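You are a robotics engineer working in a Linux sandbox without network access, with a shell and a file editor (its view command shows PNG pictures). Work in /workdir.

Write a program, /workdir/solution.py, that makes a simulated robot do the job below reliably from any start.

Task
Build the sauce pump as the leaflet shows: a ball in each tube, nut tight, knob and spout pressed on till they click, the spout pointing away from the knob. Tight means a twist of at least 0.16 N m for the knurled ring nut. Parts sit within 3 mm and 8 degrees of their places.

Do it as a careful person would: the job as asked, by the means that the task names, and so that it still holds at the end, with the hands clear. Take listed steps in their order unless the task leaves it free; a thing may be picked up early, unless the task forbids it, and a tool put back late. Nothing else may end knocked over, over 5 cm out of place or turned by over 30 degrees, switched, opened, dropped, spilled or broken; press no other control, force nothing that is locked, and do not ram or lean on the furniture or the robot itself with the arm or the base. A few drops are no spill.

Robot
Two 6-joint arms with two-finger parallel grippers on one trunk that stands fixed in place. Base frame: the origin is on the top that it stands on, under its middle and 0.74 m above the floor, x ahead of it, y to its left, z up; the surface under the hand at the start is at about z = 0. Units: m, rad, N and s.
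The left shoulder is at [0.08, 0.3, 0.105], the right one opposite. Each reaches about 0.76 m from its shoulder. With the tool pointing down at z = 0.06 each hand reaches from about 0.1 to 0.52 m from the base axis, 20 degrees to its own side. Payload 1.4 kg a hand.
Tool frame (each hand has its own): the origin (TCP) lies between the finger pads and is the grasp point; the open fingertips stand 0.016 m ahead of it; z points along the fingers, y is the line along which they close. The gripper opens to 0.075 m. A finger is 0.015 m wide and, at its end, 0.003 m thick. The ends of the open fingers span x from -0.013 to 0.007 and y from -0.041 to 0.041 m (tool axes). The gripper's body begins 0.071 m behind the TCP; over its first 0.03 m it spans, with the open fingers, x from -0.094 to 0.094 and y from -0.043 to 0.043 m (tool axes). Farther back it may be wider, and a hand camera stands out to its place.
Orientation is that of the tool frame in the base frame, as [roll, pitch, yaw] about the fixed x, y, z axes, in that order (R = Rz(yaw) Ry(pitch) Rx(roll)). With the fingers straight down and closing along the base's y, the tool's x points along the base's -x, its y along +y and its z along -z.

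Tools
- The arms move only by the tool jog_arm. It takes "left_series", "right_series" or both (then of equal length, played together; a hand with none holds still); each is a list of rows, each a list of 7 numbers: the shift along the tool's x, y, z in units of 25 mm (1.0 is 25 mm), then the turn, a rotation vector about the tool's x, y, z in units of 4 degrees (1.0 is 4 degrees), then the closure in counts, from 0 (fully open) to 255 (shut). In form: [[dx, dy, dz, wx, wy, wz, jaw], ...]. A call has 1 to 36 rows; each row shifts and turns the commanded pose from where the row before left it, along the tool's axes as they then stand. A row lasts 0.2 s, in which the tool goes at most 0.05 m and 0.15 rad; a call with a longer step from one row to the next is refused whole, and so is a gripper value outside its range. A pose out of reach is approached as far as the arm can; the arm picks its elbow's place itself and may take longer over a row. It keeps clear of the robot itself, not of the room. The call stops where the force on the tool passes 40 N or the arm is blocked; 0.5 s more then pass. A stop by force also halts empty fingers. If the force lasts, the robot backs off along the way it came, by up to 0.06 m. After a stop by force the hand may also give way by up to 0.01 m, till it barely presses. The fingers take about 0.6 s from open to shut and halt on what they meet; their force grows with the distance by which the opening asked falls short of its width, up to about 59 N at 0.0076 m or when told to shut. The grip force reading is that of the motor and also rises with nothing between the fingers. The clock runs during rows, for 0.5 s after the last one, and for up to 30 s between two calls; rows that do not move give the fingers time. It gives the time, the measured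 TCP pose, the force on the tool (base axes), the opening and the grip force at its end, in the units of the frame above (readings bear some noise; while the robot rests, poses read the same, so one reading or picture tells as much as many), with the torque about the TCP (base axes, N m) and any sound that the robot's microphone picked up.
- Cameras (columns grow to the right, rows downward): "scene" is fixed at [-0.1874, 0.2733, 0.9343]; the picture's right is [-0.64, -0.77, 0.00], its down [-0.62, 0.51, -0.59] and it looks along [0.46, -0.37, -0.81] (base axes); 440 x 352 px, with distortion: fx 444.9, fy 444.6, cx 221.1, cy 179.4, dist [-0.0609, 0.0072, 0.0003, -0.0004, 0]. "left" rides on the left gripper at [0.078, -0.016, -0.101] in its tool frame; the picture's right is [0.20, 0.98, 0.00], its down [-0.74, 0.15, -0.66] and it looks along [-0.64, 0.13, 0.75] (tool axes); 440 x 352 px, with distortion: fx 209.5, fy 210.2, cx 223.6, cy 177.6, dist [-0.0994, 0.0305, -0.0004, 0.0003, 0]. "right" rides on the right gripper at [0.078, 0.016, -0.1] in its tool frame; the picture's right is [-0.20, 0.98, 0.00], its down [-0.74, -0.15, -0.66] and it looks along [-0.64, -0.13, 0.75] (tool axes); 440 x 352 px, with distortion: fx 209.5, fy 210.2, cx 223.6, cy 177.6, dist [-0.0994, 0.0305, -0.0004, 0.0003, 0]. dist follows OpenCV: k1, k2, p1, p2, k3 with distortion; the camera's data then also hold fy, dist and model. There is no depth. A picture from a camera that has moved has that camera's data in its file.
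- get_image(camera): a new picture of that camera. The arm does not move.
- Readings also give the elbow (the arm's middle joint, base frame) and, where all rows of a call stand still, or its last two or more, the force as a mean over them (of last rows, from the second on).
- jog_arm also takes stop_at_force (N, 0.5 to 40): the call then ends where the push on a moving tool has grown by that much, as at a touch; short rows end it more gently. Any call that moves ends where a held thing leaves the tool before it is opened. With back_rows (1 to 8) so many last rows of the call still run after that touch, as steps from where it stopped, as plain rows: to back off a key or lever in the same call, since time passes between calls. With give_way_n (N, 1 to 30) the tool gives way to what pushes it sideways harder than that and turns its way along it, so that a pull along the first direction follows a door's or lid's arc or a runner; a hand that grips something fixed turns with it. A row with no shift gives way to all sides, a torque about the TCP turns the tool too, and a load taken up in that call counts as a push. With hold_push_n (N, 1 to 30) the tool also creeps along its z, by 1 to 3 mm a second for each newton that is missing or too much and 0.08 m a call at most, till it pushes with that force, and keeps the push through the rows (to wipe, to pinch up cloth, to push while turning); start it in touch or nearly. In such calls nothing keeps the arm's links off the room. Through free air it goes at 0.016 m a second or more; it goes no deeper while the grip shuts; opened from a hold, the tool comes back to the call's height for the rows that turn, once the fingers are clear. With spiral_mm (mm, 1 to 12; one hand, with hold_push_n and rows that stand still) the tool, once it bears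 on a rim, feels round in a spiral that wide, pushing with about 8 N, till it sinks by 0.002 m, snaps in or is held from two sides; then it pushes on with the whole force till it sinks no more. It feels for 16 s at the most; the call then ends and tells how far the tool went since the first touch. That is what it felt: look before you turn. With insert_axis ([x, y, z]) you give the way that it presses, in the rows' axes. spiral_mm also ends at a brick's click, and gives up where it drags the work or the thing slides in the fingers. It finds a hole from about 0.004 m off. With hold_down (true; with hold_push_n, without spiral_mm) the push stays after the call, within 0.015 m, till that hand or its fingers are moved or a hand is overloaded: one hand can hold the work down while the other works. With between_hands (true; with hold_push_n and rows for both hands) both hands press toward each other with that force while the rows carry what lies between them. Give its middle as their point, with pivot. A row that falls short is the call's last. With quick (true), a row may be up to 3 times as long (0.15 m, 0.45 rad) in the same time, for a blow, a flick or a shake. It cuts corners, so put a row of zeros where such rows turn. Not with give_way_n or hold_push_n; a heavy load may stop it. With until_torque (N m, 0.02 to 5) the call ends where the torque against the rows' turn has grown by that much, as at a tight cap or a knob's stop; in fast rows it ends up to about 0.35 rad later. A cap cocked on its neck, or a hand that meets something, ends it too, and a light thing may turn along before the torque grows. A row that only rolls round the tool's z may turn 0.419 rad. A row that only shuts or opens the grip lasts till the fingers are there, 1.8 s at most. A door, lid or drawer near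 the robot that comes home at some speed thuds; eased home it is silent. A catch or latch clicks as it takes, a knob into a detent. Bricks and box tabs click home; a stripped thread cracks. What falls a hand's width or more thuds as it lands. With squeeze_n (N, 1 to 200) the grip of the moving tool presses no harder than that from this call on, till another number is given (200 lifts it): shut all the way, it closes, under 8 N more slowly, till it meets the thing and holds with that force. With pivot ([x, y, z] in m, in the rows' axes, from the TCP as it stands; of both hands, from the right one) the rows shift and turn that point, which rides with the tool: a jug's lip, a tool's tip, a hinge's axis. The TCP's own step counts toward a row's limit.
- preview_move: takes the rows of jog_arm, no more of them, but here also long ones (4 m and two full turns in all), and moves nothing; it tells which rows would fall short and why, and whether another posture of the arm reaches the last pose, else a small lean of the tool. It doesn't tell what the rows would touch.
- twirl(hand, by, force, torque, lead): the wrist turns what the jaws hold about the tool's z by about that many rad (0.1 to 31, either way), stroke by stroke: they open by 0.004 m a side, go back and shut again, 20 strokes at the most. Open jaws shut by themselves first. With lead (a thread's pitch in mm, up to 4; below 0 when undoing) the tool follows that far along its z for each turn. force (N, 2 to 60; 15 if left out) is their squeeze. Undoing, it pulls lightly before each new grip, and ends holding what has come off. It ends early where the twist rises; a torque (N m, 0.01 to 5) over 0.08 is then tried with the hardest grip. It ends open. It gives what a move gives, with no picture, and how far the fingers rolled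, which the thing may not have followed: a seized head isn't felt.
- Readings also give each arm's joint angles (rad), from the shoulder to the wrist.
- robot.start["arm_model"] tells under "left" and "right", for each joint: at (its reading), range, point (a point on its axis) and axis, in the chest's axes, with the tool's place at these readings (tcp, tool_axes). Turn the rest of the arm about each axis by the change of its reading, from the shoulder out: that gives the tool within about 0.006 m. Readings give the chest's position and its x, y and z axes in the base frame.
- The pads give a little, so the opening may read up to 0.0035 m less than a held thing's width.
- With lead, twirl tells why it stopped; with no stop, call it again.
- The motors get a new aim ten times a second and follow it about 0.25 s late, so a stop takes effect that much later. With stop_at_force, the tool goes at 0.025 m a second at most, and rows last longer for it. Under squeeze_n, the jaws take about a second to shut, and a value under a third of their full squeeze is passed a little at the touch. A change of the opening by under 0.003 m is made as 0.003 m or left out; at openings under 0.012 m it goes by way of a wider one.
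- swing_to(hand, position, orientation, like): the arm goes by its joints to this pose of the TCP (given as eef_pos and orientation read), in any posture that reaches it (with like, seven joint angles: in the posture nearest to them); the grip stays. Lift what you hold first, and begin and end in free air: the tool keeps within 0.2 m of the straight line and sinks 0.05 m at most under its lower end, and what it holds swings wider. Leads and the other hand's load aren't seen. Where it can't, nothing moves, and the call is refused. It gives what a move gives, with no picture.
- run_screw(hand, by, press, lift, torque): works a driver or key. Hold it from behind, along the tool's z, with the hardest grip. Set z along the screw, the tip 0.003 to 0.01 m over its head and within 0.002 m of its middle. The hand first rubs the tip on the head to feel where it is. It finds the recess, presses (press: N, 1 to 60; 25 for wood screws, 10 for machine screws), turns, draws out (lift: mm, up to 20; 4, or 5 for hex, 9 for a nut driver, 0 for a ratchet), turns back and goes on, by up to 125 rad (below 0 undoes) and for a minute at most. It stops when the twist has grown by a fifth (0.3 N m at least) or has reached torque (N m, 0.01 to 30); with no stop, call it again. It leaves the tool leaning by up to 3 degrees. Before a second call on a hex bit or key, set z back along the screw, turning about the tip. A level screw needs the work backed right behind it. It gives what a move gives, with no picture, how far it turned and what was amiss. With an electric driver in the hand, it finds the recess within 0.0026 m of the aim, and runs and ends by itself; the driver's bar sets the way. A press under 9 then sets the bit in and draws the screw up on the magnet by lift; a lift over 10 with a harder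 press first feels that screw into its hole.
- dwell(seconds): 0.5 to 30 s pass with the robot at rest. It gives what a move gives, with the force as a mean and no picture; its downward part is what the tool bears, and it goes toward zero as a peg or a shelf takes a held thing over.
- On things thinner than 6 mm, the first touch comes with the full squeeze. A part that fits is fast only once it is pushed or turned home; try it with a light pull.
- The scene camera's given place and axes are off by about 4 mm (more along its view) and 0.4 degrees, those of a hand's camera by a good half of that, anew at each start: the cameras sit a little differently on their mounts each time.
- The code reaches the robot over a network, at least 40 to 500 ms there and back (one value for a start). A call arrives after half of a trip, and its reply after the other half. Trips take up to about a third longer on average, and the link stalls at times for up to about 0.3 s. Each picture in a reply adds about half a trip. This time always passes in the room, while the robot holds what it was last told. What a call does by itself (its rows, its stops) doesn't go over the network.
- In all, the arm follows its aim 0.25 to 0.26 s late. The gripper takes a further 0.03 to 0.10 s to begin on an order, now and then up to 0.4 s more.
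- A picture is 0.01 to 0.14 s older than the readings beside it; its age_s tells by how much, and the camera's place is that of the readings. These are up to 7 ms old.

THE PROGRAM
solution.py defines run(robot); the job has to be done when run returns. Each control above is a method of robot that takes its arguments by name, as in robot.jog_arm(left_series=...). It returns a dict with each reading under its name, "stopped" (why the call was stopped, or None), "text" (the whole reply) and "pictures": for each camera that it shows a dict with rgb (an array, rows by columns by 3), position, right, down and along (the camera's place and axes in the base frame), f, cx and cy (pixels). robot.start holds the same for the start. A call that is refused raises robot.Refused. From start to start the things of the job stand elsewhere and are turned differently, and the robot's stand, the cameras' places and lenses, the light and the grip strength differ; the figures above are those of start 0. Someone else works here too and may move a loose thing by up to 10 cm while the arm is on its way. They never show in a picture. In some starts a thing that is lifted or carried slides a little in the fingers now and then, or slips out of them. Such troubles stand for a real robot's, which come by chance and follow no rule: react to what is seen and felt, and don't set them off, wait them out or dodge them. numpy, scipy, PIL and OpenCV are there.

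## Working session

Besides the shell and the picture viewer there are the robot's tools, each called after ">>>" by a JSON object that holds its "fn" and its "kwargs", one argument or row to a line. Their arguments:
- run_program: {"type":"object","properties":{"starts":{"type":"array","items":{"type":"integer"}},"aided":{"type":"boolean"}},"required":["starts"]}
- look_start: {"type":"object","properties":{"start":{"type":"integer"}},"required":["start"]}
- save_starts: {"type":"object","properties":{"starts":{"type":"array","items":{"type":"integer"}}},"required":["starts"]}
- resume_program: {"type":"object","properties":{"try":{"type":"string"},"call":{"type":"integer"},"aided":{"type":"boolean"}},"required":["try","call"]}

Start 0 reads:
time: 0.0
left_eef_pos: [0.3979, 0.2947, 0.1196]
left_orientation: [-3.133, -0.012, -3.14]
left_ft_force: [1.2, -0.2, 1.3]
left_wrist_torque: [-0.04, -0.02, 0.01]
left_gripper_width: 0.0749
left_gripper_force: 0.1
left_joint angles: [0.009, 0.442, 0.0, 1.309, 1.403, 1.562, 0.01]
left_elbow: [0.1929, 0.2988, 0.3438]
right_eef_pos: [0.3984, -0.296, 0.1194]
right_orientation: [3.136, -0.028, 3.136]
right_ft_force: [-0.4, 0.0, 0.5]
right_wrist_torque: [-0.01, 0.01, 0.04]
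right_gripper_width: 0.0749
right_gripper_force: 0.1
right_joint angles: [0.007, 0.459, 0.0, 1.286, 1.422, 1.566, 0.012]
right_elbow: [0.1969, -0.2989, 0.3417]
chest position: [0.0, -0.0, 0.105]
chest axes: [[1.0, 0.0, 0.0], [0.0, 1.0, 0.0], [0.0, 0.0, 1.0]]
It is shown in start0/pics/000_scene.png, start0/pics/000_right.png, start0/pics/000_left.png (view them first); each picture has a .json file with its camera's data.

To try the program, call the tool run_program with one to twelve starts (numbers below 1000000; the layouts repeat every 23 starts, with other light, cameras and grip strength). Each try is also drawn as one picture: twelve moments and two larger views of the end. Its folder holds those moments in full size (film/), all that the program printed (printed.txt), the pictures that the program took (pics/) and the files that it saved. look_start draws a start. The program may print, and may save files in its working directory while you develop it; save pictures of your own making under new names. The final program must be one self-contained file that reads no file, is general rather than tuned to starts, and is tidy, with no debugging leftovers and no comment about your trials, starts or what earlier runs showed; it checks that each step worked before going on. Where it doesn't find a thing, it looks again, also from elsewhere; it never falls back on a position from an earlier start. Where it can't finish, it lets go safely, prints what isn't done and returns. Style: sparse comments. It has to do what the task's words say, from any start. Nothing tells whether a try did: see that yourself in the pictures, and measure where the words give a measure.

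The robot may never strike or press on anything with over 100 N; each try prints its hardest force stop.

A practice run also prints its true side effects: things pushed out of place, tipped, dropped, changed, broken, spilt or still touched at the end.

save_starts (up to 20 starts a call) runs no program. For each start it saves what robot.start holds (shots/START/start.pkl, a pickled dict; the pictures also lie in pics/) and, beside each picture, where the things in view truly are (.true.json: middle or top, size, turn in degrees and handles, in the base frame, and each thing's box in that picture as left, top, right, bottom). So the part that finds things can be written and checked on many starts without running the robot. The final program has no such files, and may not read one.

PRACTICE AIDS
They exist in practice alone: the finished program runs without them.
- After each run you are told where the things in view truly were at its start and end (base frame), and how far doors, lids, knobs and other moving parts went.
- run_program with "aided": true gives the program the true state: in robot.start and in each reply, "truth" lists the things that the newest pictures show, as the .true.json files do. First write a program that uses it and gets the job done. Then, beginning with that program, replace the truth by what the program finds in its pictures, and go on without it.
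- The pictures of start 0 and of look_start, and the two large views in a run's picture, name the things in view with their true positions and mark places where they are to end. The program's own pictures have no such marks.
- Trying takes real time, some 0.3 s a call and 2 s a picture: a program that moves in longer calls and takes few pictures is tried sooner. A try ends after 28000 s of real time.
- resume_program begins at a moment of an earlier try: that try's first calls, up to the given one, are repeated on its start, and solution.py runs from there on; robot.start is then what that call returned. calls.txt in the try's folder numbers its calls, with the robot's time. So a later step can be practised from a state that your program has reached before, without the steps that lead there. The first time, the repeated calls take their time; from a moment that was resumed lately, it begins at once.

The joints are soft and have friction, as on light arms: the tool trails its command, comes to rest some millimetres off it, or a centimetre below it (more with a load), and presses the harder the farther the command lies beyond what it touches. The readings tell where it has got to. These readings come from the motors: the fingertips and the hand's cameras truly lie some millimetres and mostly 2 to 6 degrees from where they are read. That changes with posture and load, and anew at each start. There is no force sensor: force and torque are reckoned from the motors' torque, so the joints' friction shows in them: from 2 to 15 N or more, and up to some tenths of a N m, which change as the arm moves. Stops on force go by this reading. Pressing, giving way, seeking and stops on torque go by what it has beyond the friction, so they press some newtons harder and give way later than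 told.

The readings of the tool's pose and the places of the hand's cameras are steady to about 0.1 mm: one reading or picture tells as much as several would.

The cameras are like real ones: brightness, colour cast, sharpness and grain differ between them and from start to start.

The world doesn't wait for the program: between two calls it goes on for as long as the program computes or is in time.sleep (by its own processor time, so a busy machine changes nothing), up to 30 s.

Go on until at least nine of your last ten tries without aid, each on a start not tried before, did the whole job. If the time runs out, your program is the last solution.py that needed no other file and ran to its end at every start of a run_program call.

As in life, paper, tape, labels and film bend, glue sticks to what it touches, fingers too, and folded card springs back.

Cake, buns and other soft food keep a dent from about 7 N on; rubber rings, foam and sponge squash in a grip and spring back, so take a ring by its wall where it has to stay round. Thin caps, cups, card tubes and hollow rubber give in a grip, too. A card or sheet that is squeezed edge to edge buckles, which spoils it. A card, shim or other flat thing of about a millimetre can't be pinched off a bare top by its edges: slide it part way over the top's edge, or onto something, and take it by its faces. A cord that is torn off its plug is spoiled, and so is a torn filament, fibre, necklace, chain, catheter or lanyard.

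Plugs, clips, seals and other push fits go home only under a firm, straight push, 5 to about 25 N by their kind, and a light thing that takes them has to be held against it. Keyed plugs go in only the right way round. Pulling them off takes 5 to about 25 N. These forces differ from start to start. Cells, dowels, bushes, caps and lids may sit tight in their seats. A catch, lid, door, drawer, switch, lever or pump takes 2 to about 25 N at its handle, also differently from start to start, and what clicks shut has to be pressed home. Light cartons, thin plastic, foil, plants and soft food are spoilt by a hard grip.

```bash
cd /workdir; ls -laR . | head -50; cat start0/pics/*.json; nproc; free -g; python3 -c "import cv2,scipy,numpy;print(cv2.__version__,scipy.__version__,numpy.__version__)"; pip list 2>/dev/null
```

```text
.:
total 16
drwxr-xr-x  4 agent agent 4096 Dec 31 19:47 .
drwxr-xr-x 22 root  root  4096 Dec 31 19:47 ..
drwxr-xr-x  2 agent agent 4096 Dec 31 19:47 pics
drwxr-xr-x  3 agent agent 4096 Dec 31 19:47 start0

./pics:
total 8
drwxr-xr-x 2 agent agent 4096 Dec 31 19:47 .
drwxr-xr-x 4 agent agent 4096 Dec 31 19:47 ..

./start0:
total 12
drwxr-xr-x 3 agent agent 4096 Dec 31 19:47 .
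drwxr-xr-x 4 agent agent 4096 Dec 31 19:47 ..
drwxr-xr-x 2 agent agent 4096 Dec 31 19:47 pics

./start0/pics:
total 608
drwxr-xr-x 2 agent agent   4096 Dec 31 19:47 .
drwxr-xr-x 3 agent agent   4096 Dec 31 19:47 ..
-rw-r--r-- 1 agent agent    277 Jan  1  1970 000_left.json
-rw-r--r-- 1 agent agent 178475 Jan  1  1970 000_left.png
-rw-r--r-- 1 agent agent    278 Jan  1  1970 000_right.json
-rw-r--r-- 1 agent agent 196702 Jan  1  1970 000_right.png
-rw-r--r-- 1 agent agent    279 Jan  1  1970 000_scene.json
-rw-r--r-- 1 agent agent 217117 Jan  1  1970 000_scene.png
{"position": [0.3218, 0.2789, 0.2206], "right": [-0.2032, 0.9791, -0.0065], "down": [0.7451, 0.159, 0.6477], "along": [0.6351, 0.1267, -0.7619], "f": 209.5, "cx": 223.6, "cy": 177.6, "fy": 210.2, "dist": [-0.0994, 0.0305, -0.0004, 0.0003, 0], "model": "radial", "age_s": 0.084}{"position": [0.3239, -0.2803, 0.2218], "right": [0.2088, 0.978, -0.0003], "down": [0.7543, -0.1609, 0.6365], "along": [0.6224, -0.133, -0.7713], "f": 209.5, "cx": 223.6, "cy": 177.6, "fy": 210.2, "dist": [-0.0994, 0.0305, -0.0004, 0.0003, 0], "model": "radial", "age_s": 0.095}{"position": [-0.1874, 0.2733, 0.9343], "right": [-0.6356, -0.7721, 0.0], "down": [-0.6235, 0.5133, -0.5897], "along": [0.4553, -0.3748, -0.8076], "f": 444.9, "cx": 221.1, "cy": 179.4, "fy": 444.6, "dist": [-0.0609, 0.0072, 0.0003, -0.0004, 0], "model": "radial", "age_s": 0.085}2
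               total        used        free      shared  buff/cache   available
Mem:               3           0           3           0           0           3
Swap:              0           0           0
4.12.0 1.16.1 2.3.5
```

View /workdir/start0/pics/000_scene.png

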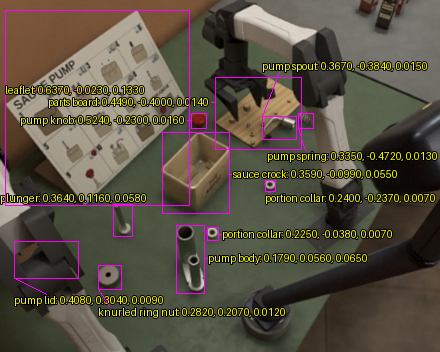

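View /workdir/start0/pics/000_left.png

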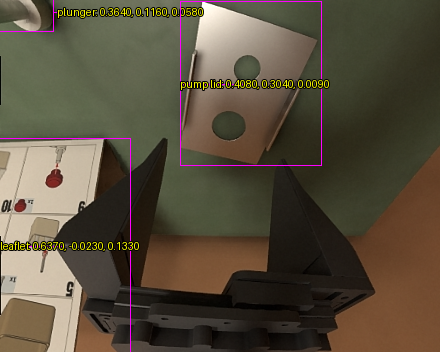

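View /workdir/start0/pics/000_right.png

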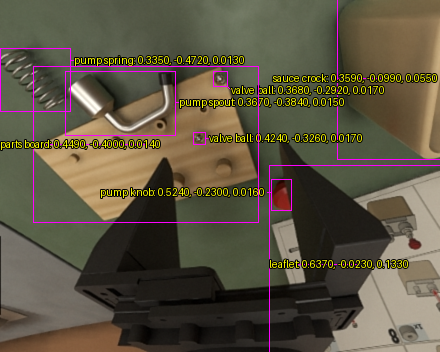

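>>> {"fn": "save_starts", "kwargs": {
  "starts": [0,1,2,3,4,5,6,7,8,9,10,11,12,13,14,15,16,17,18,19]
}}

```text
shots/0: start.pkl, pics/000_scene.true.json, pics/000_right.true.json, pics/000_left.true.json
shots/1: start.pkl, pics/000_scene.true.json, pics/000_right.true.json, pics/000_left.true.json
shots/2: start.pkl, pics/000_scene.true.json, pics/000_right.true.json, pics/000_left.true.json
shots/3: start.pkl, pics/000_scene.true.json, pics/000_right.true.json, pics/000_left.true.json
shots/4: start.pkl, pics/000_scene.true.json, pics/000_right.true.json, pics/000_left.true.json
shots/5: start.pkl, pics/000_scene.true.json, pics/000_right.true.json, pics/000_left.true.json
shots/6: start.pkl, pics/000_scene.true.json, pics/000_right.true.json, pics/000_left.true.json
shots/7: start.pkl, pics/000_scene.true.json, pics/000_right.true.json, pics/000_left.true.json
shots/8: start.pkl, pics/000_scene.true.json, pics/000_right.true.json, pics/000_left.true.json
shots/9: start.pkl, pics/000_scene.true.json, pics/000_right.true.json, pics/000_left.true.json
shots/10: start.pkl, pics/000_scene.true.json, pics/000_right.true.json, pics/000_left.true.json
shots/11: start.pkl, pics/000_scene.true.json, pics/000_right.true.json, pics/000_left.true.json
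shots/12: start.pkl, pics/000_scene.true.json, pics/000_right.true.json, pics/000_left.true.json
shots/13: start.pkl, pics/000_scene.true.json, pics/000_right.true.json, pics/000_left.true.json
shots/14: start.pkl, pics/000_scene.true.json, pics/000_right.true.json, pics/000_left.true.json
shots/15: start.pkl, pics/000_scene.true.json, pics/000_right.true.json, pics/000_left.true.json
shots/16: start.pkl, pics/000_scene.true.json, pics/000_right.true.json, pics/000_left.true.json
shots/17: start.pkl, pics/000_scene.true.json, pics/000_right.true.json, pics/000_left.true.json
shots/18: start.pkl, pics/000_scene.true.json, pics/000_right.true.json, pics/000_left.true.json
shots/19: start.pkl, pics/000_scene.true.json, pics/000_right.true.json, pics/000_left.true.json
```

>>> {"fn": "look_start", "kwargs": {
  "start": 1
}}

```text
time: 0.0
left_eef_pos: [0.3959, 0.2949, 0.1122]
left_orientation: [-3.133, -0.019, 3.141]
left_ft_force: [-0.2, 0.6, 0.1]
left_wrist_torque: [-0.02, 0.0, 0.0]
left_gripper_width: 0.0749
left_gripper_force: 0.0
left_joint angles: [0.009, 0.44, 0.0, 1.34, 1.381, 1.562, 0.009]
left_elbow: [0.1929, 0.2991, 0.344]
right_eef_pos: [0.2323, -0.5023, 0.1176]
right_orientation: [-3.138, -0.003, 3.138]
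right_ft_force: [0.3, -0.3, 0.3]
right_wrist_torque: [-0.01, 0.01, 0.02]
right_gripper_width: 0.0749
right_gripper_force: 0.1
right_joint angles: [-0.75, 0.093, 0.0, 1.759, 1.292, 1.576, -0.747]
right_elbow: [0.092, -0.3298, 0.3681]
chest position: [0.0, 0.0001, 0.1051]
chest axes: [[1.0, 0.0, 0.0], [0.0, 1.0, 0.0], [0.0, 0.0, 1.0]]
pictures: runs/002_start1/pics/000_scene.png, runs/002_start1/pics/000_right.png, runs/002_start1/pics/000_left.png
```

```bash
cd /workdir; ls shots/0 shots/0/pics; cat shots/0/pics/*.true.json; python3 -c "
import pickle
d=pickle.load(open('shots/0/start.pkl','rb'))
for k,v in d.items():
    if k=='pictures':
        for c,p in v.items(): print(c,{a:(b if a!='rgb' else b.shape) for a,b in p.items()})
    else: print(k,repr(v))
"
```

```text
shots/0:
pics
start.pkl

shots/0/pics:
000_left.json
000_left.png
000_left.true.json
000_right.json
000_right.png
000_right.true.json
000_scene.json
000_scene.png
000_scene.true.json
{"time_s": 0.0, "things": [{"name": "sauce crock", "centre": [0.359, -0.099, 0.055], "size": [0.15, 0.1, 0.11], "yaw": -75.0, "tilt": 0, "foot_top_z": [0.0, 0.11]}, {"name": "pump body", "centre": [0.179, 0.056, 0.065], "size": [0.102, 0.04, 0.13], "yaw": 158.0, "tilt": 0, "foot_top_z": [0.0, 0.13]}, {"name": "valve ball", "centre": [0.424, -0.326, 0.017], "size": [0.013, 0.013, 0.013], "yaw": -98.0, "tilt": 0, "foot_top_z": [0.01, 0.023]}, {"name": "valve ball", "centre": [0.368, -0.292, 0.017], "size": [0.013, 0.013, 0.013], "yaw": -168.0, "tilt": 0, "foot_top_z": [0.01, 0.023]}, {"name": "pump spring", "centre": [0.335, -0.472, 0.013], "size": [0.027, 0.025, 0.05], "yaw": -74.0, "tilt": 90, "foot_top_z": [-0.004, 0.029]}, {"name": "plunger", "centre": [0.364, 0.116, 0.058], "size": [0.028, 0.028, 0.115], "yaw": -99.0, "tilt":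 0, "foot_top_z": [0.0, 0.115], "box": [-2, -3, 53, 31]}, {"name": "pump lid", "centre": [0.408, 0.304, 0.009], "size": [0.152, 0.102, 0.018], "yaw": 178.0, "tilt": 0, "foot_top_z": [0.0, 0.018], "box": [180, 1, 321, 165]}, {"name": "portion collar", "centre": [0.225, -0.038, 0.007], "size": [0.023, 0.023, 0.013], "yaw": -4.0, "tilt": 0, "foot_top_z": [0.0, 0.013]}, {"name": "portion collar", "centre": [0.24, -0.237, 0.007], "size": [0.023, 0.023, 0.013], "yaw": 46.0, "tilt": 0, "foot_top_z": [0.0, 0.013]}, {"name": "knurled ring nut", "centre": [0.282, 0.207, 0.012], "size": [0.045, 0.045, 0.024], "yaw": 13.0, "tilt": 0, "foot_top_z": [0.0, 0.024]}, {"name": "pump knob", "centre": [0.524, -0.23, 0.016], "size": [0.042, 0.042, 0.032], "yaw": -75.0, "tilt": 0, "foot_top_z": [0.0, 0.032]}, {"name": "pump spout", "centre": [0.367, -0.384, 0.015], "size": [0.094, 0.03, 0.076], "yaw": 114.0, "tilt": 89, "foot_top_z": [-0.001, 0.032]}, {"name": "parts board", "centre": [0.449, -0.4, 0.014], "size": [0.25, 0.14, 0.027], "yaw": -80.0, "tilt": 0, "foot_top_z": [0.0, 0.027]}, {"name": "leaflet", "centre": [0.637, -0.023, 0.133], "size": [0.42, 0.193, 0.265], "yaw": -75.0, "tilt": 0, "foot_top_z": [0.0, 0.265], "box": [-2, 138, 130, 358]}]}{"time_s": 0.0, "things": [{"name": "sauce crock", "centre": [0.359, -0.099, 0.055], "size": [0.15, 0.1, 0.11], "yaw": -75.0, "tilt": 0, "foot_top_z": [0.0, 0.11], "box": [337, -4, 450, 159]}, {"name": "pump body", "centre": [0.179, 0.056, 0.065], "size": [0.102, 0.04, 0.13], "yaw": 158.0, "tilt": 0, "foot_top_z": [0.0, 0.13]}, {"name": "valve ball", "centre": [0.424, -0.326, 0.017], "size": [0.013, 0.013, 0.013], "yaw": -98.0, "tilt": 0, "foot_top_z": [0.01, 0.023], "box": [193, 132, 205, 144]}, {"name": "valve ball", "centre": [0.368, -0.292, 0.017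], "size": [0.013, 0.013, 0.013], "yaw": -168.0, "tilt": 0, "foot_top_z": [0.01, 0.023], "box": [213, 71, 227, 86]}, {"name": "pump spring", "centre": [0.335, -0.472, 0.013], "size": [0.027, 0.025, 0.05], "yaw": -74.0, "tilt": 90, "foot_top_z": [-0.004, 0.029], "box": [0, 48, 70, 111]}, {"name": "plunger", "centre": [0.364, 0.116, 0.058], "size": [0.028, 0.028, 0.115], "yaw": -99.0, "tilt": 0, "foot_top_z": [0.0, 0.115]}, {"name": "pump lid", "centre": [0.408, 0.304, 0.009], "size": [0.152, 0.102, 0.018], "yaw": 178.0, "tilt": 0, "foot_top_z": [0.0, 0.018]}, {"name": "portion collar", "centre": [0.225, -0.038, 0.007], "size": [0.023, 0.023, 0.013], "yaw": -4.0, "tilt": 0, "foot_top_z": [0.0, 0.013]}, {"name": "portion collar", "centre": [0.24, -0.237, 0.007], "size": [0.023, 0.023, 0.013], "yaw": 46.0, "tilt": 0, "foot_top_z": [0.0, 0.013]}, {"name": "knurled ring nut", "centre": [0.282, 0.207, 0.012], "size": [0.045, 0.045, 0.024], "yaw": 13.0, "tilt": 0, "foot_top_z": [0.0, 0.024]}, {"name": "pump knob", "centre": [0.524, -0.23, 0.016], "size": [0.042, 0.042, 0.032], "yaw": -75.0, "tilt": 0, "foot_top_z": [0.0, 0.032], "box": [271, 179, 291, 210]}, {"name": "pump spout", "centre": [0.367, -0.384, 0.015], "size": [0.094, 0.03, 0.076], "yaw": 114.0, "tilt": 89, "foot_top_z": [-0.001, 0.032], "box": [65, 71, 175, 135]}, {"name": "parts board", "centre": [0.449, -0.4, 0.014], "size": [0.25, 0.14, 0.027], "yaw": -80.0, "tilt": 0, "foot_top_z": [0.0, 0.027], "box": [33, 66, 258, 222]}, {"name": "leaflet", "centre": [0.637, -0.023, 0.133], "size": [0.42, 0.193, 0.265], "yaw": -75.0, "tilt": 0, "foot_top_z": [0.0, 0.265], "box": [269, 165, 450, 359]}]}{"time_s": 0.0, "things": [{"name": "sauce crock", "centre": [0.359, -0.099, 0.055], "size": [0.15, 0.1, 0.11], "yaw": -75.0, "tilt":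 0, "foot_top_z": [0.0, 0.11], "box": [162, 132, 229, 213]}, {"name": "pump body", "centre": [0.179, 0.056, 0.065], "size": [0.102, 0.04, 0.13], "yaw": 158.0, "tilt": 0, "foot_top_z": [0.0, 0.13], "box": [176, 225, 204, 293]}, {"name": "valve ball", "centre": [0.424, -0.326, 0.017], "size": [0.013, 0.013, 0.013], "yaw": -98.0, "tilt": 0, "foot_top_z": [0.01, 0.023]}, {"name": "valve ball", "centre": [0.368, -0.292, 0.017], "size": [0.013, 0.013, 0.013], "yaw": -168.0, "tilt": 0, "foot_top_z": [0.01, 0.023]}, {"name": "pump spring", "centre": [0.335, -0.472, 0.013], "size": [0.027, 0.025, 0.05], "yaw": -74.0, "tilt": 90, "foot_top_z": [-0.004, 0.029], "box": [298, 113, 313, 128]}, {"name": "plunger", "centre": [0.364, 0.116, 0.058], "size": [0.028, 0.028, 0.115], "yaw": -99.0, "tilt": 0, "foot_top_z": [0.0, 0.115], "box": [113, 204, 132, 236]}, {"name": "pump lid", "centre": [0.408, 0.304, 0.009], "size": [0.152, 0.102, 0.018], "yaw": 178.0, "tilt": 0, "foot_top_z": [0.0, 0.018], "box": [14, 241, 78, 278]}, {"name": "portion collar", "centre": [0.225, -0.038, 0.007], "size": [0.023, 0.023, 0.013], "yaw": -4.0, "tilt": 0, "foot_top_z": [0.0, 0.013], "box": [207, 227, 218, 240]}, {"name": "portion collar", "centre": [0.24, -0.237, 0.007], "size": [0.023, 0.023, 0.013], "yaw": 46.0, "tilt": 0, "foot_top_z": [0.0, 0.013], "box": [265, 180, 275, 191]}, {"name": "knurled ring nut", "centre": [0.282, 0.207, 0.012], "size": [0.045, 0.045, 0.024], "yaw": 13.0, "tilt": 0, "foot_top_z": [0.0, 0.024], "box": [98, 265, 121, 289]}, {"name": "pump knob", "centre": [0.524, -0.23, 0.016], "size": [0.042, 0.042, 0.032], "yaw": -75.0, "tilt": 0, "foot_top_z": [0.0, 0.032], "box": [191, 113, 206, 128]}, {"name": "pump spout", "centre": [0.367, -0.384, 0.015], "size": [0.094, 0.03, 0.076], "yaw":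 114.0, "tilt": 89, "foot_top_z": [-0.001, 0.032], "box": [262, 116, 296, 139]}, {"name": "parts board", "centre": [0.449, -0.4, 0.014], "size": [0.25, 0.14, 0.027], "yaw": -80.0, "tilt": 0, "foot_top_z": [0.0, 0.027], "box": [215, 77, 301, 149]}, {"name": "leaflet", "centre": [0.637, -0.023, 0.133], "size": [0.42, 0.193, 0.265], "yaw": -75.0, "tilt": 0, "foot_top_z": [0.0, 0.265], "box": [5, 10, 189, 205]}]}stopped None
text 'time: 0.0\nleft_eef_pos: [0.3979, 0.2947, 0.1196]\nleft_orientation: [-3.133, -0.012, -3.14]\nleft_ft_force: [1.2, -0.2, 1.3]\nleft_wrist_torque: [-0.04, -0.02, 0.01]\nleft_gripper_width: 0.0749\nleft_gripper_force: 0.1\nleft_joint angles: [0.009, 0.442, 0.0, 1.309, 1.403, 1.562, 0.01]\nleft_elbow: [0.1929, 0.2988, 0.3438]\nright_eef_pos: [0.3984, -0.296, 0.1194]\nright_orientation: [3.136, -0.028, 3.136]\nright_ft_force: [-0.4, 0.0, 0.5]\nright_wrist_torque: [-0.01, 0.01, 0.04]\nright_gripper_width: 0.0749\nright_gripper_force: 0.1\nright_joint angles: [0.007, 0.459, 0.0, 1.286, 1.422, 1.566, 0.012]\nright_elbow: [0.1969, -0.2989, 0.3417]\nchest position: [0.0, -0.0, 0.105]\nchest axes: [[1.0, 0.0, 0.0], [0.0, 1.0, 0.0], [0.0, 0.0, 1.0]]'
time 0.0
left_eef_pos [0.3979, 0.2947, 0.1196]
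left_orientation [-3.133, -0.012, -3.14]
left_ft_force [1.2, -0.2, 1.3]
left_wrist_torque [-0.04, -0.02, 0.01]
left_gripper_width 0.0749
left_gripper_force 0.1
left_joint angles [0.009, 0.442, 0.0, 1.309, 1.403, 1.562, 0.01]
left_elbow [0.1929, 0.2988, 0.3438]
right_eef_pos [0.3984, -0.296, 0.1194]
right_orientation [3.136, -0.028, 3.136]
right_ft_force [-0.4, 0.0, 0.5]
right_wrist_torque [-0.01, 0.01, 0.04]
right_gripper_width 0.0749
right_gripper_force 0.1
right_joint angles [0.007, 0.459, 0.0, 1.286, 1.422, 1.566, 0.012]
right_elbow [0.1969, -0.2989, 0.3417]
chest position [0.0, -0.0, 0.105]
chest axes [[1.0, 0.0, 0.0], [0.0, 1.0, 0.0], [0.0, 0.0, 1.0]]
scene {'position': array([-0.1874,  0.2733,  0.9343]), 'right': array([-0.6356, -0.7721,  0.    ]), 'down': array([-0.6235,  0.5133, -0.5897]), 'along': array([ 0.4553, -0.3748, -0.8076]), 'f': 444.9, 'cx': 221.1, 'cy': 179.4, 'fy': 444.6, 'dist': array([-0.0609,  0.0072,  0.0003, -0.0004,  0.    ]), 'model': 'radial', 'age_s': 0.085, 'rgb': (352, 440, 3)}
right {'position': array([ 0.3239, -0.2803,  0.2218]), 'right': array([ 2.088e-01,  9.780e-01, -3.000e-04]), 'down': array([ 0.7543, -0.1609,  0.6365]), 'along': array([ 0.6224, -0.133 , -0.7713]), 'f': 209.5, 'cx': 223.6, 'cy': 177.6, 'fy': 210.2, 'dist': array([-0.0994,  0.0305, -0.0004,  0.0003,  0.    ]), 'model': 'radial', 'age_s': 0.095, 'rgb': (352, 440, 3)}
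left {'position': array([0.3218, 0.2789, 0.2206]), 'right': array([-0.2032,  0.9791, -0.0065]), 'down': array([0.7451, 0.159 , 0.6477]), 'along': array([ 0.6351,  0.1267, -0.7619]), 'f': 209.5, 'cx': 223.6, 'cy': 177.6, 'fy': 210.2, 'dist': array([-0.0994,  0.0305, -0.0004,  0.0003,  0.    ]), 'model': 'radial', 'age_s': 0.084, 'rgb': (352, 440, 3)}
arm_model {'left': {'at': [0.0096, 0.44157, 0.0, 1.3083, 1.40324, 1.56155, 0.01117], 'range': [[-2.58309, 3.01942], [-1.53589, 2.05949], [0.0, 0.0], [0.03491, 3.05433], [-1.53589, 1.53589], [0.03491, 3.10669], [-2.05949, 2.05949]], 'point': [[0.06, 0.3, -0.0409], [0.08, 0.2998, 0.0], [0.08, 0.2998, 0.0], [0.1928, 0.2987, 0.2387], [0.4446, 0.2963, 0.2541], [0.4832, 0.296, 0.1796], [0.4433, 0.296, 0.1448]], 'axis': [[0.0, 0.0, -1.0], [0.0095, 1.0, 0.0], [0.0, 0.0, 0.0], [0.0095, 1.0, 0.0], [0.0095, 1.0, 0.0], [0.9999, -0.0095, -0.0115], [0.0116, 0.0092, 0.9999]], 'slides': [False, False, False, False, False, False, False], 'tcp': [0.3978, 0.2947, 0.0143], 'tool_axes': [[-0.9999, -0.0016, 0.0116], [-0.0017, 1.0, -0.0092], [-0.0116, -0.0092, -0.9999]]}, 'right': {'at': [0.00785, 0.4592, 0.0, 1.28631, 1.42332, 1.56539, 0.01222], 'range': [[-2.58309, 3.01942], [-1.53589, 2.05949], [0.0, 0.0], [0.03491, 3.05433], [-1.53589, 1.53589], [0.03491, 3.10669], [-2.05949, 2.05949]], 'point': [[0.06, -0.3, -0.0409], [0.08, -0.2998, 0.0], [0.08, -0.2998, 0.0], [0.197, -0.2989, 0.2367], [0.4487, -0.2969, 0.2532], [0.4862, -0.2967, 0.1781], [0.4457, -0.2968, 0.1439]], 'axis': [[0.0, 0.0, 1.0], [-0.0078, 1.0, 0.0], [0.0, 0.0, 0.0], [-0.0078, 1.0, 0.0], [-0.0078, 1.0, 0.0], [-0.9996, -0.0078, 0.0272], [-0.0273, 0.0052, -0.9996]], 'slides': [False, False, False, False, False, False, False], 'tcp': [0.3982, -0.2959, 0.0142], 'tool_axes': [[-0.9996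, 0.0044, 0.0273], [0.0045, 1.0, 0.005], [-0.0273, 0.0052, -0.9996]]}}
```

```bash
cd /workdir; mkdir -p v; python3 -c "
import cv2,numpy as np
ims=[cv2.imread(f'shots/{i}/pics/000_scene.png') for i in range(12)]
cv2.imwrite('v/a.png',np.vstack([np.hstack(ims[i*4:i*4+4]) for i in range(3)]))
cv2.imwrite('v/b.png',cv2.resize(ims[0],None,fx=3.5,fy=3.5,interpolation=cv2.INTER_CUBIC))
"
```

```text
(no output)
```

View /workdir/v/a.png

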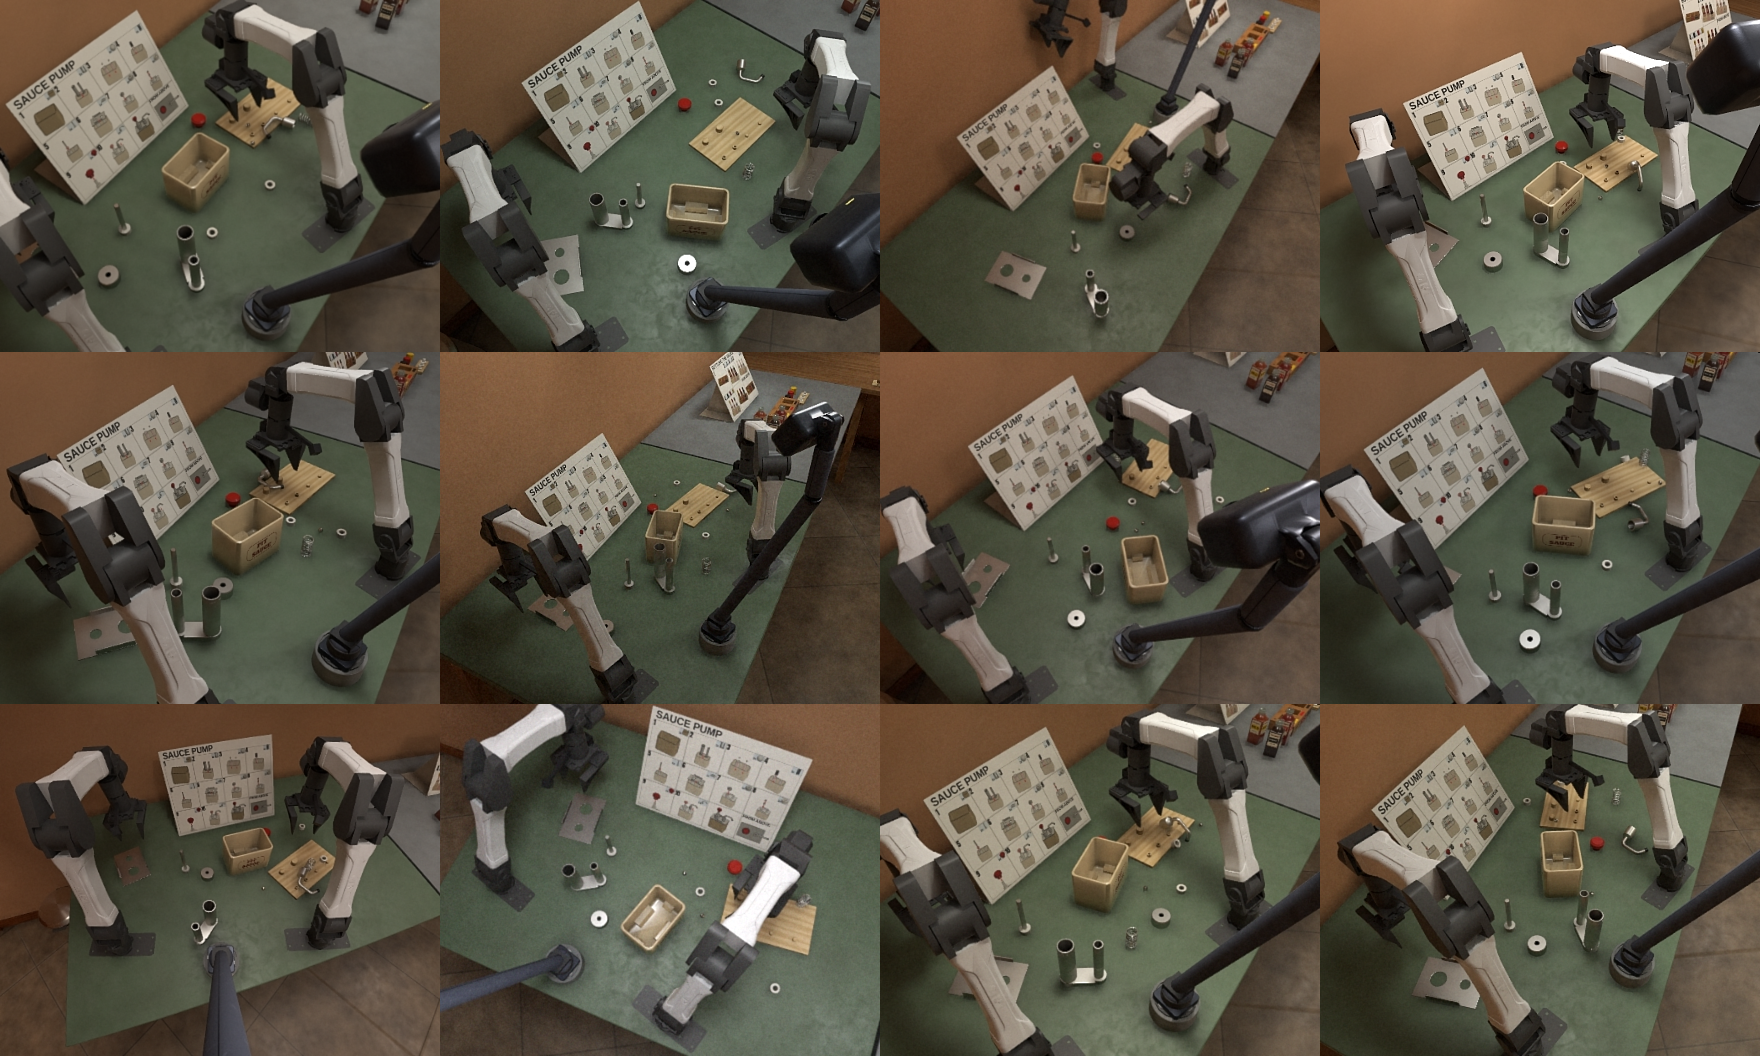

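View /workdir/v/b.png

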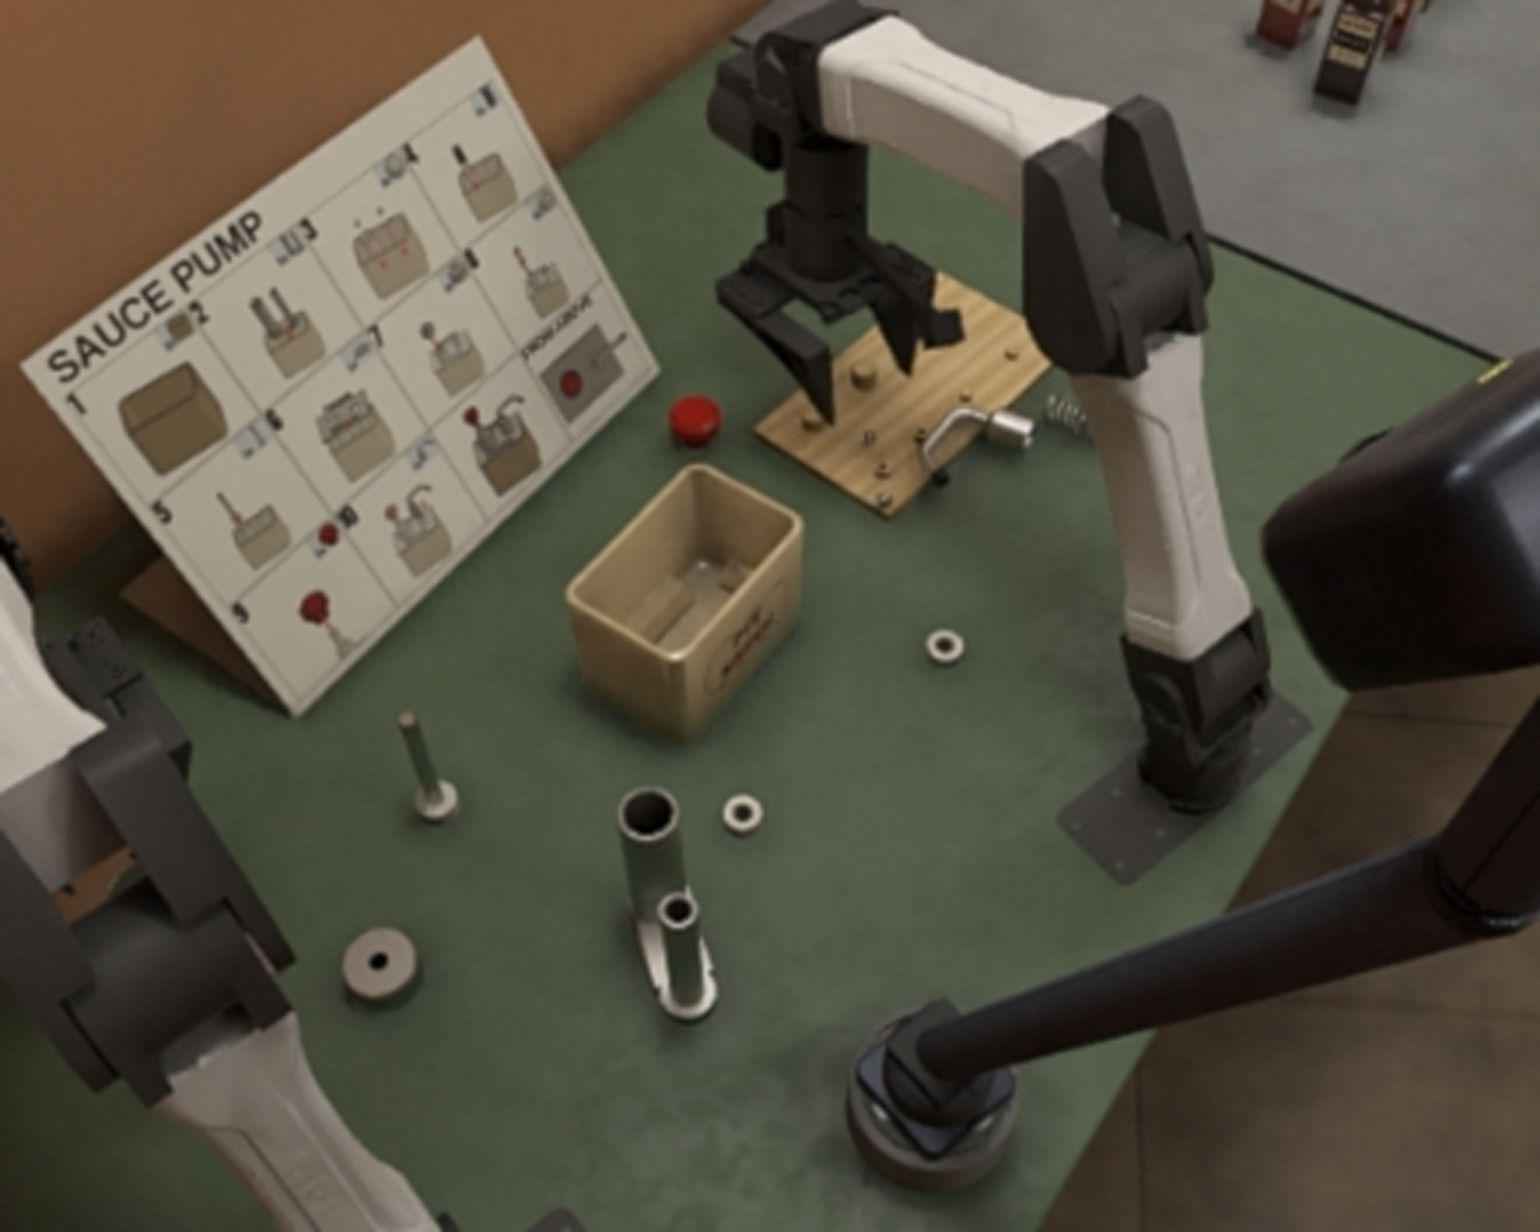

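>>> {"fn": "save_starts", "kwargs": {
  "starts": [20,21,22,23,24,25,26,27,28,29,30,31,32,33,34,35,36,37,38,39]
}}

```text
shots/20: start.pkl, pics/000_scene.true.json, pics/000_right.true.json, pics/000_left.true.json
shots/21: start.pkl, pics/000_scene.true.json, pics/000_right.true.json, pics/000_left.true.json
shots/22: start.pkl, pics/000_scene.true.json, pics/000_right.true.json, pics/000_left.true.json
shots/23: start.pkl, pics/000_scene.true.json, pics/000_right.true.json, pics/000_left.true.json
shots/24: start.pkl, pics/000_scene.true.json, pics/000_right.true.json, pics/000_left.true.json
shots/25: start.pkl, pics/000_scene.true.json, pics/000_right.true.json, pics/000_left.true.json
shots/26: start.pkl, pics/000_scene.true.json, pics/000_right.true.json, pics/000_left.true.json
shots/27: start.pkl, pics/000_scene.true.json, pics/000_right.true.json, pics/000_left.true.json
shots/28: start.pkl, pics/000_scene.true.json, pics/000_right.true.json, pics/000_left.true.json
shots/29: start.pkl, pics/000_scene.true.json, pics/000_right.true.json, pics/000_left.true.json
shots/30: start.pkl, pics/000_scene.true.json, pics/000_right.true.json, pics/000_left.true.json
shots/31: start.pkl, pics/000_scene.true.json, pics/000_right.true.json, pics/000_left.true.json
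shots/32: start.pkl, pics/000_scene.true.json, pics/000_right.true.json, pics/000_left.true.json
shots/33: start.pkl, pics/000_scene.true.json, pics/000_right.true.json, pics/000_left.true.json
shots/34: start.pkl, pics/000_scene.true.json, pics/000_right.true.json, pics/000_left.true.json
shots/35: start.pkl, pics/000_scene.true.json, pics/000_right.true.json, pics/000_left.true.json
shots/36: start.pkl, pics/000_scene.true.json, pics/000_right.true.json, pics/000_left.true.json
shots/37: start.pkl, pics/000_scene.true.json, pics/000_right.true.json, pics/000_left.true.json
shots/38: start.pkl, pics/000_scene.true.json, pics/000_right.true.json, pics/000_left.true.json
shots/39: start.pkl, pics/000_scene.true.json, pics/000_right.true.json, pics/000_left.true.json
```

```bash
cd /workdir; python3 -c "
import json,collections,pickle,numpy as np
D=collections.defaultdict(list)
for i in range(25):
    t=json.load(open(f'shots/{i}/pics/000_scene.true.json'))['things']
    for o in t: D[o['name']].append((i,o))
for n,l in D.items():
    print(n,set(tuple(o['size']) for i,o in l))
    print('  '+' | '.join('%d: %d %d %d y%d%s'%(i,*[round(1000*c) for c in o['centre']],o['yaw'],' t%d'%o['tilt'] if o['tilt'] else '') for i,o in l))
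"
```

```text
sauce crock {(0.15, 0.1, 0.11)}
  0: 359 -99 55 y-75 | 1: 190 -102 55 y50 | 2: 491 140 55 y-137 | 3: 320 -86 55 y-69 | 4: 338 -92 55 y-93 | 5: 354 -182 55 y-60 | 6: 141 -140 55 y-28 | 7: 305 -122 55 y-137 | 8: 359 -99 55 y-75 | 9: 230 -119 55 y179 | 10: 358 -96 55 y-60 | 11: 306 -118 55 y134 | 12: 359 -170 55 y-75 | 13: 259 -68 55 y48 | 14: 300 -130 55 y136 | 15: 177 -86 55 y47 | 16: 180 -136 55 y-93 | 17: 296 -88 55 y58 | 18: 248 -154 55 y-137 | 19: 172 -26 55 y-58 | 20: 295 -54 55 y132 | 21: 276 -91 55 y-135 | 22: 245 -175 55 y-146 | 23: 359 -99 55 y-75 | 24: 190 -102 55 y50
pump body {(0.102, 0.04, 0.13)}
  0: 179 56 65 y158 | 1: 305 81 65 y-131 | 2: 688 406 65 y-103 | 3: 187 0 65 y-154 | 4: 242 153 65 y47 | 5: 248 -62 65 y158 | 6: 213 -24 65 y-10 | 7: 187 49 65 y-167 | 8: 98 45 65 y148 | 9: 212 102 65 y-42 | 10: 175 101 65 y-126 | 11: 135 -7 65 y-31 | 12: 290 -27 65 y29 | 13: 246 116 65 y-135 | 14: 121 64 65 y-148 | 15: 147 106 65 y-45 | 16: 261 0 65 y-68 | 17: 181 7 65 y16 | 18: 211 -11 65 y-116 | 19: 266 -183 65 y-156 | 20: 153 13 65 y-70 | 21: 212 139 65 y-37 | 22: 319 -24 65 y137 | 23: 179 56 65 y158 | 24: 305 81 65 y-131
valve ball {(0.013, 0.013, 0.013)}
  0: 424 -326 17 y-98 | 0: 368 -292 17 y-168 | 1: 349 -370 17 y20 | 2: 346 283 7 y72 | 3: 382 -311 17 y-142 | 5: 591 -389 7 y95 t96 | 5: 325 -500 7 y72 | 7: 418 -252 7 y-105 | 8: 370 -479 7 y117 | 9: 331 -209 7 y50 | 9: 401 -96 7 y-127 t57 | 10: 369 -492 7 y60 | 11: 454 -286 17 y-130 | 12: 467 -260 7 y58 | 13: 246 -431 7 y173 | 13: 481 -466 17 y49 | 14: 309 -252 7 y-75 | 14: 413 -488 17 y72 | 15: 356 -196 7 y119 | 15: 526 -507 7 y-104 | 16: 395 -156 7 y-17 | 16: 396 -392 17 y-165 | 17: 310 -455 7 y111 | 17: 455 -508 7 y137 | 18: 346 -168 7 y14 | 19: 471 -238 7 y16 | 19: 466 -271 17 y140 | 20: 355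 -381 7 y160 | 20: 518 -386 17 y-19 | 21: 573 -282 7 y-23 | 21: 367 -524 7 y88 | 22: 387 -442 7 y53 | 22: 180 -83 7 y-44 | 23: 424 -326 17 y-98 | 23: 368 -292 17 y-168 | 24: 349 -370 17 y20
pump spring {(0.027, 0.025, 0.05)}
  0: 335 -472 13 y-74 t90 | 1: 224 -308 25 y148 | 2: 158 259 25 y-152 | 3: 510 -461 25 y-92 | 4: 234 -198 25 y24 | 5: 187 -192 25 y-61 | 6: 537 -350 25 y178 | 7: 357 -500 35 y177 | 8: 310 -323 35 y-93 | 9: 528 -407 35 y147 | 10: 179 -43 25 y122 | 11: 372 -503 25 y-125 | 12: 189 -147 25 y-80 | 13: 165 -326 25 y124 | 14: 607 -316 25 y67 | 15: 429 -273 35 y10 | 16: 227 -397 25 y118 | 17: 412 -116 25 y-132 | 18: 440 -240 25 y-101 | 20: 333 -550 25 y158 | 22: 425 -339 35 y-21 | 23: 335 -472 13 y-74 t90 | 24: 224 -308 25 y148
plunger {(0.028, 0.028, 0.115)}
  0: 364 116 58 y-99 | 1: 311 -5 58 y-42 | 2: 639 244 58 y164 | 3: 365 100 58 y-94 | 4: 372 101 58 y-39 | 5: 321 18 58 y-72 | 6: 337 28 58 y-61 | 7: 276 119 58 y-106 | 8: 323 118 58 y-52 | 9: 324 109 58 y-70 | 10: 366 131 58 y-51 | 11: 295 98 58 y-52 | 12: 409 46 58 y-53 | 13: 335 52 58 y-67 | 14: 305 64 58 y-39 | 15: 331 73 58 y-57 | 16: 357 25 58 y-86 | 17: 337 86 58 y-91 | 18: 302 -52 58 y-78 | 19: 314 111 58 y-91 | 20: 303 62 58 y-53 | 22: 325 105 58 y-75 | 23: 364 116 58 y-99 | 24: 311 -5 58 y-42
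pump lid {(0.152, 0.102, 0.018)}
  0: 408 304 9 y178 | 1: 276 254 9 y-22 | 2: 824 197 9 y120 | 3: 387 268 9 y-149 | 4: 367 275 9 y66 | 5: 413 220 9 y-171 | 6: 405 231 9 y-61 | 7: 405 232 9 y-70 | 8: 354 324 9 y27 | 9: 357 253 9 y-158 | 10: 305 263 9 y-139 | 11: 297 295 9 y-152 | 12: 372 235 9 y-3 | 13: 321 278 9 y111 | 14: 397 304 9 y-32 | 15: 444 325 9 y12 | 16: 383 189 9 y32 | 17: 365 277 9 y127 | 18: 403 164 9 y173 | 19: 420 240 9 y-95 | 20: 428 344 9 y147 | 21: 358 229 9 y122 | 22: 351 262 9 y120 | 23: 408 304 9 y178 | 24: 276 254 9 y-22
portion collar {(0.023, 0.023, 0.013)}
  0: 225 -38 7 y-4 | 0: 240 -237 7 y46 | 1: 557 -436 7 y0 | 1: 478 -400 7 y-137 | 2: 325 -44 7 y-8 | 2: 375 214 7 y76 | 3: 467 -436 17 y-119 | 3: 463 -201 7 y-155 | 4: 212 -317 7 y-89 | 4: 333 -257 7 y-65 | 5: 584 -510 7 y66 | 5: 292 -325 7 y13 | 6: 214 -526 7 y-28 | 6: 373 -289 7 y-7 | 7: 168 -147 7 y-99 | 7: 406 -475 12 y43 t38 | 8: 349 -393 17 y-78 | 8: 524 -355 7 y9 | 9: 382 -165 7 y112 | 9: 289 -476 7 y70 | 10: 352 -366 13 y-157 t40 | 10: 222 -254 7 y101 | 11: 595 -306 7 y127 | 11: 568 -455 17 y-85 | 12: 234 -222 7 y6 | 12: 239 -292 7 y153 | 13: 278 -392 13 y-119 t38 | 13: 332 -513 7 y-47 | 14: 372 -529 7 y117 | 14: 173 -171 7 y-41 | 15: 576 -310 7 y70 | 15: 248 -427 7 y167 | 16: 538 -354 7 y106 | 17: 319 -358 17 y-153 | 17: 367 -244 17 y77 | 18: 558 -344 7 y-61 | 18: 403 -282 7 y-1 | 19: 288 -358 7 y-5 | 19: 502 -381 17 y143 | 20: 400 -146 7 y123 | 20: 290 -495 7 y129 | 21: 297 -344 7 y171 | 21: 401 -455 13 y-18 t39 | 22: 552 -301 7 y38 | 23: 225 -38 7 y-4 | 23: 240 -237 7 y46 | 24: 557 -436 7 y0 | 24: 478 -400 7 y-137
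knurled ring nut {(0.045, 0.045, 0.024)}
  0: 282 207 12 y13 | 1: 101 -12 12 y134 | 2: 486 305 12 y-125 | 3: 238 136 12 y45 | 4: 285 37 12 y42 | 5: 247 181 12 y-52 | 6: 142 75 12 y-138 | 7: 135 129 12 y134 | 8: 298 40 12 y-151 | 9: 149 7 12 y-75 | 10: 184 -143 12 y126 | 11: 204 98 12 y25 | 12: 221 44 12 y-32 | 13: 120 73 12 y26 | 14: 163 -28 12 y32 | 15: 245 61 12 y-109 | 16: 210 127 12 y69 | 17: 97 120 12 y145 | 18: 190 96 12 y146 | 19: 255 200 12 y-173 | 20: 91 114 12 y-27 | 21: 122 -7 12 y160 | 22: 237 131 12 y120 | 23: 282 207 12 y13 | 24: 101 -12 12 y134
pump knob {(0.042, 0.042, 0.032)}
  0: 524 -230 16 y-75 | 1: 524 -301 16 y-75 | 2: 368 11 16 y-135 | 3: 527 -237 16 y-50 | 4: 494 -201 16 y-84 | 5: 528 -307 16 y-62 | 6: 334 -183 16 y39 | 7: 460 -177 16 y-92 | 8: 481 -192 16 y-50 | 9: 498 -201 16 y-57 | 10: 484 -195 16 y-49 | 11: 294 -281 16 y62 | 12: 524 -301 16 y-75 | 13: 254 -263 16 y-108 | 14: 524 -230 16 y-75 | 15: 524 -230 16 y-75 | 16: 314 -207 16 y76 | 17: 534 -249 16 y-57 | 18: 499 -320 16 y-71 | 19: 363 -239 16 y-106 | 20: 488 -212 16 y54 | 21: 312 -245 16 y-21 | 22: 524 -230 16 y-75 | 23: 524 -230 16 y-75 | 24: 524 -301 16 y-75
pump spout {(0.094, 0.03, 0.076)}
  0: 367 -384 15 y114 t89 | 1: 524 -566 13 y-133 t106 | 2: 245 311 13 y-150 t106 | 3: 296 -361 25 y159 t45 | 4: 486 -353 15 y-172 t89 | 5: 402 -625 13 y-87 t96 | 6: 353 -448 16 y-64 t112 | 7: 231 -324 13 y-16 t106 | 8: 249 -309 18 y-120 t91 | 9: 454 -305 30 y-15 t37 | 10: 385 -404 25 y-166 t45 | 11: 213 -366 13 y-177 t106 | 12: 559 -450 13 y-64 t106 | 13: 381 -200 13 y-41 t106 | 14: 322 -390 13 y-9 t106 | 15: 364 -105 11 y-52 t97 | 16: 478 -457 15 y-88 t89 | 17: 380 -213 11 y-162 t97 | 18: 480 -448 20 y177 t110 | 19: 514 -521 16 y45 t113 | 20: 220 -220 13 y65 t106 | 21: 398 -363 30 y151 t37 | 22: 403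 -402 25 y147 t45 | 23: 367 -384 15 y114 t89 | 24: 524 -566 13 y-133 t106
parts board {(0.25, 0.14, 0.027)}
  0: 449 -400 14 y-80 | 1: 364 -368 14 y-77 | 2: 217 67 14 y-158 | 3: 393 -361 14 y-78 | 4: 435 -395 14 y-84 | 5: 435 -455 14 y-85 | 6: 458 -448 14 y-67 | 7: 342 -378 14 y-98 | 8: 322 -319 14 y-53 | 9: 437 -359 14 y-68 | 10: 429 -355 14 y-75 | 11: 492 -383 14 y-57 | 12: 429 -425 14 y-75 | 13: 392 -400 14 y-46 | 14: 429 -355 14 y-75 | 15: 471 -388 14 y-65 | 16: 411 -464 14 y-71 | 17: 403 -364 14 y-58 | 18: 392 -450 14 y-53 | 19: 471 -391 14 y-69 | 20: 459 -391 14 y-63 | 21: 449 -375 14 y-66 | 22: 465 -378 14 y-66 | 23: 449 -400 14 y-80 | 24: 364 -368 14 y-77
leaflet {(0.42, 0.193, 0.265)}
  0: 637 -23 133 y-75 | 2: 543 -142 133 y-165 | 3: 637 -23 133 y-75 | 4: 639 -25 133 y-74 | 6: 627 -126 133 y-74 | 7: 637 -23 133 y-75 | 8: 637 -23 133 y-75 | 9: 637 -23 133 y-75 | 10: 637 -23 133 y-75 | 11: 637 -30 133 y-73 | 12: 637 -93 133 y-75 | 13: 637 -23 133 y-75 | 14: 637 -23 133 y-75 | 15: 637 -23 133 y-75 | 16: 637 -93 133 y-75 | 17: 637 -23 133 y-75 | 18: 637 -93 133 y-75 | 19: 637 -23 133 y-75 | 20: 637 -23 133 y-75 | 21: 637 -23 133 y-75 | 22: 637 -23 133 y-75 | 23: 637 -23 133 y-75
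```

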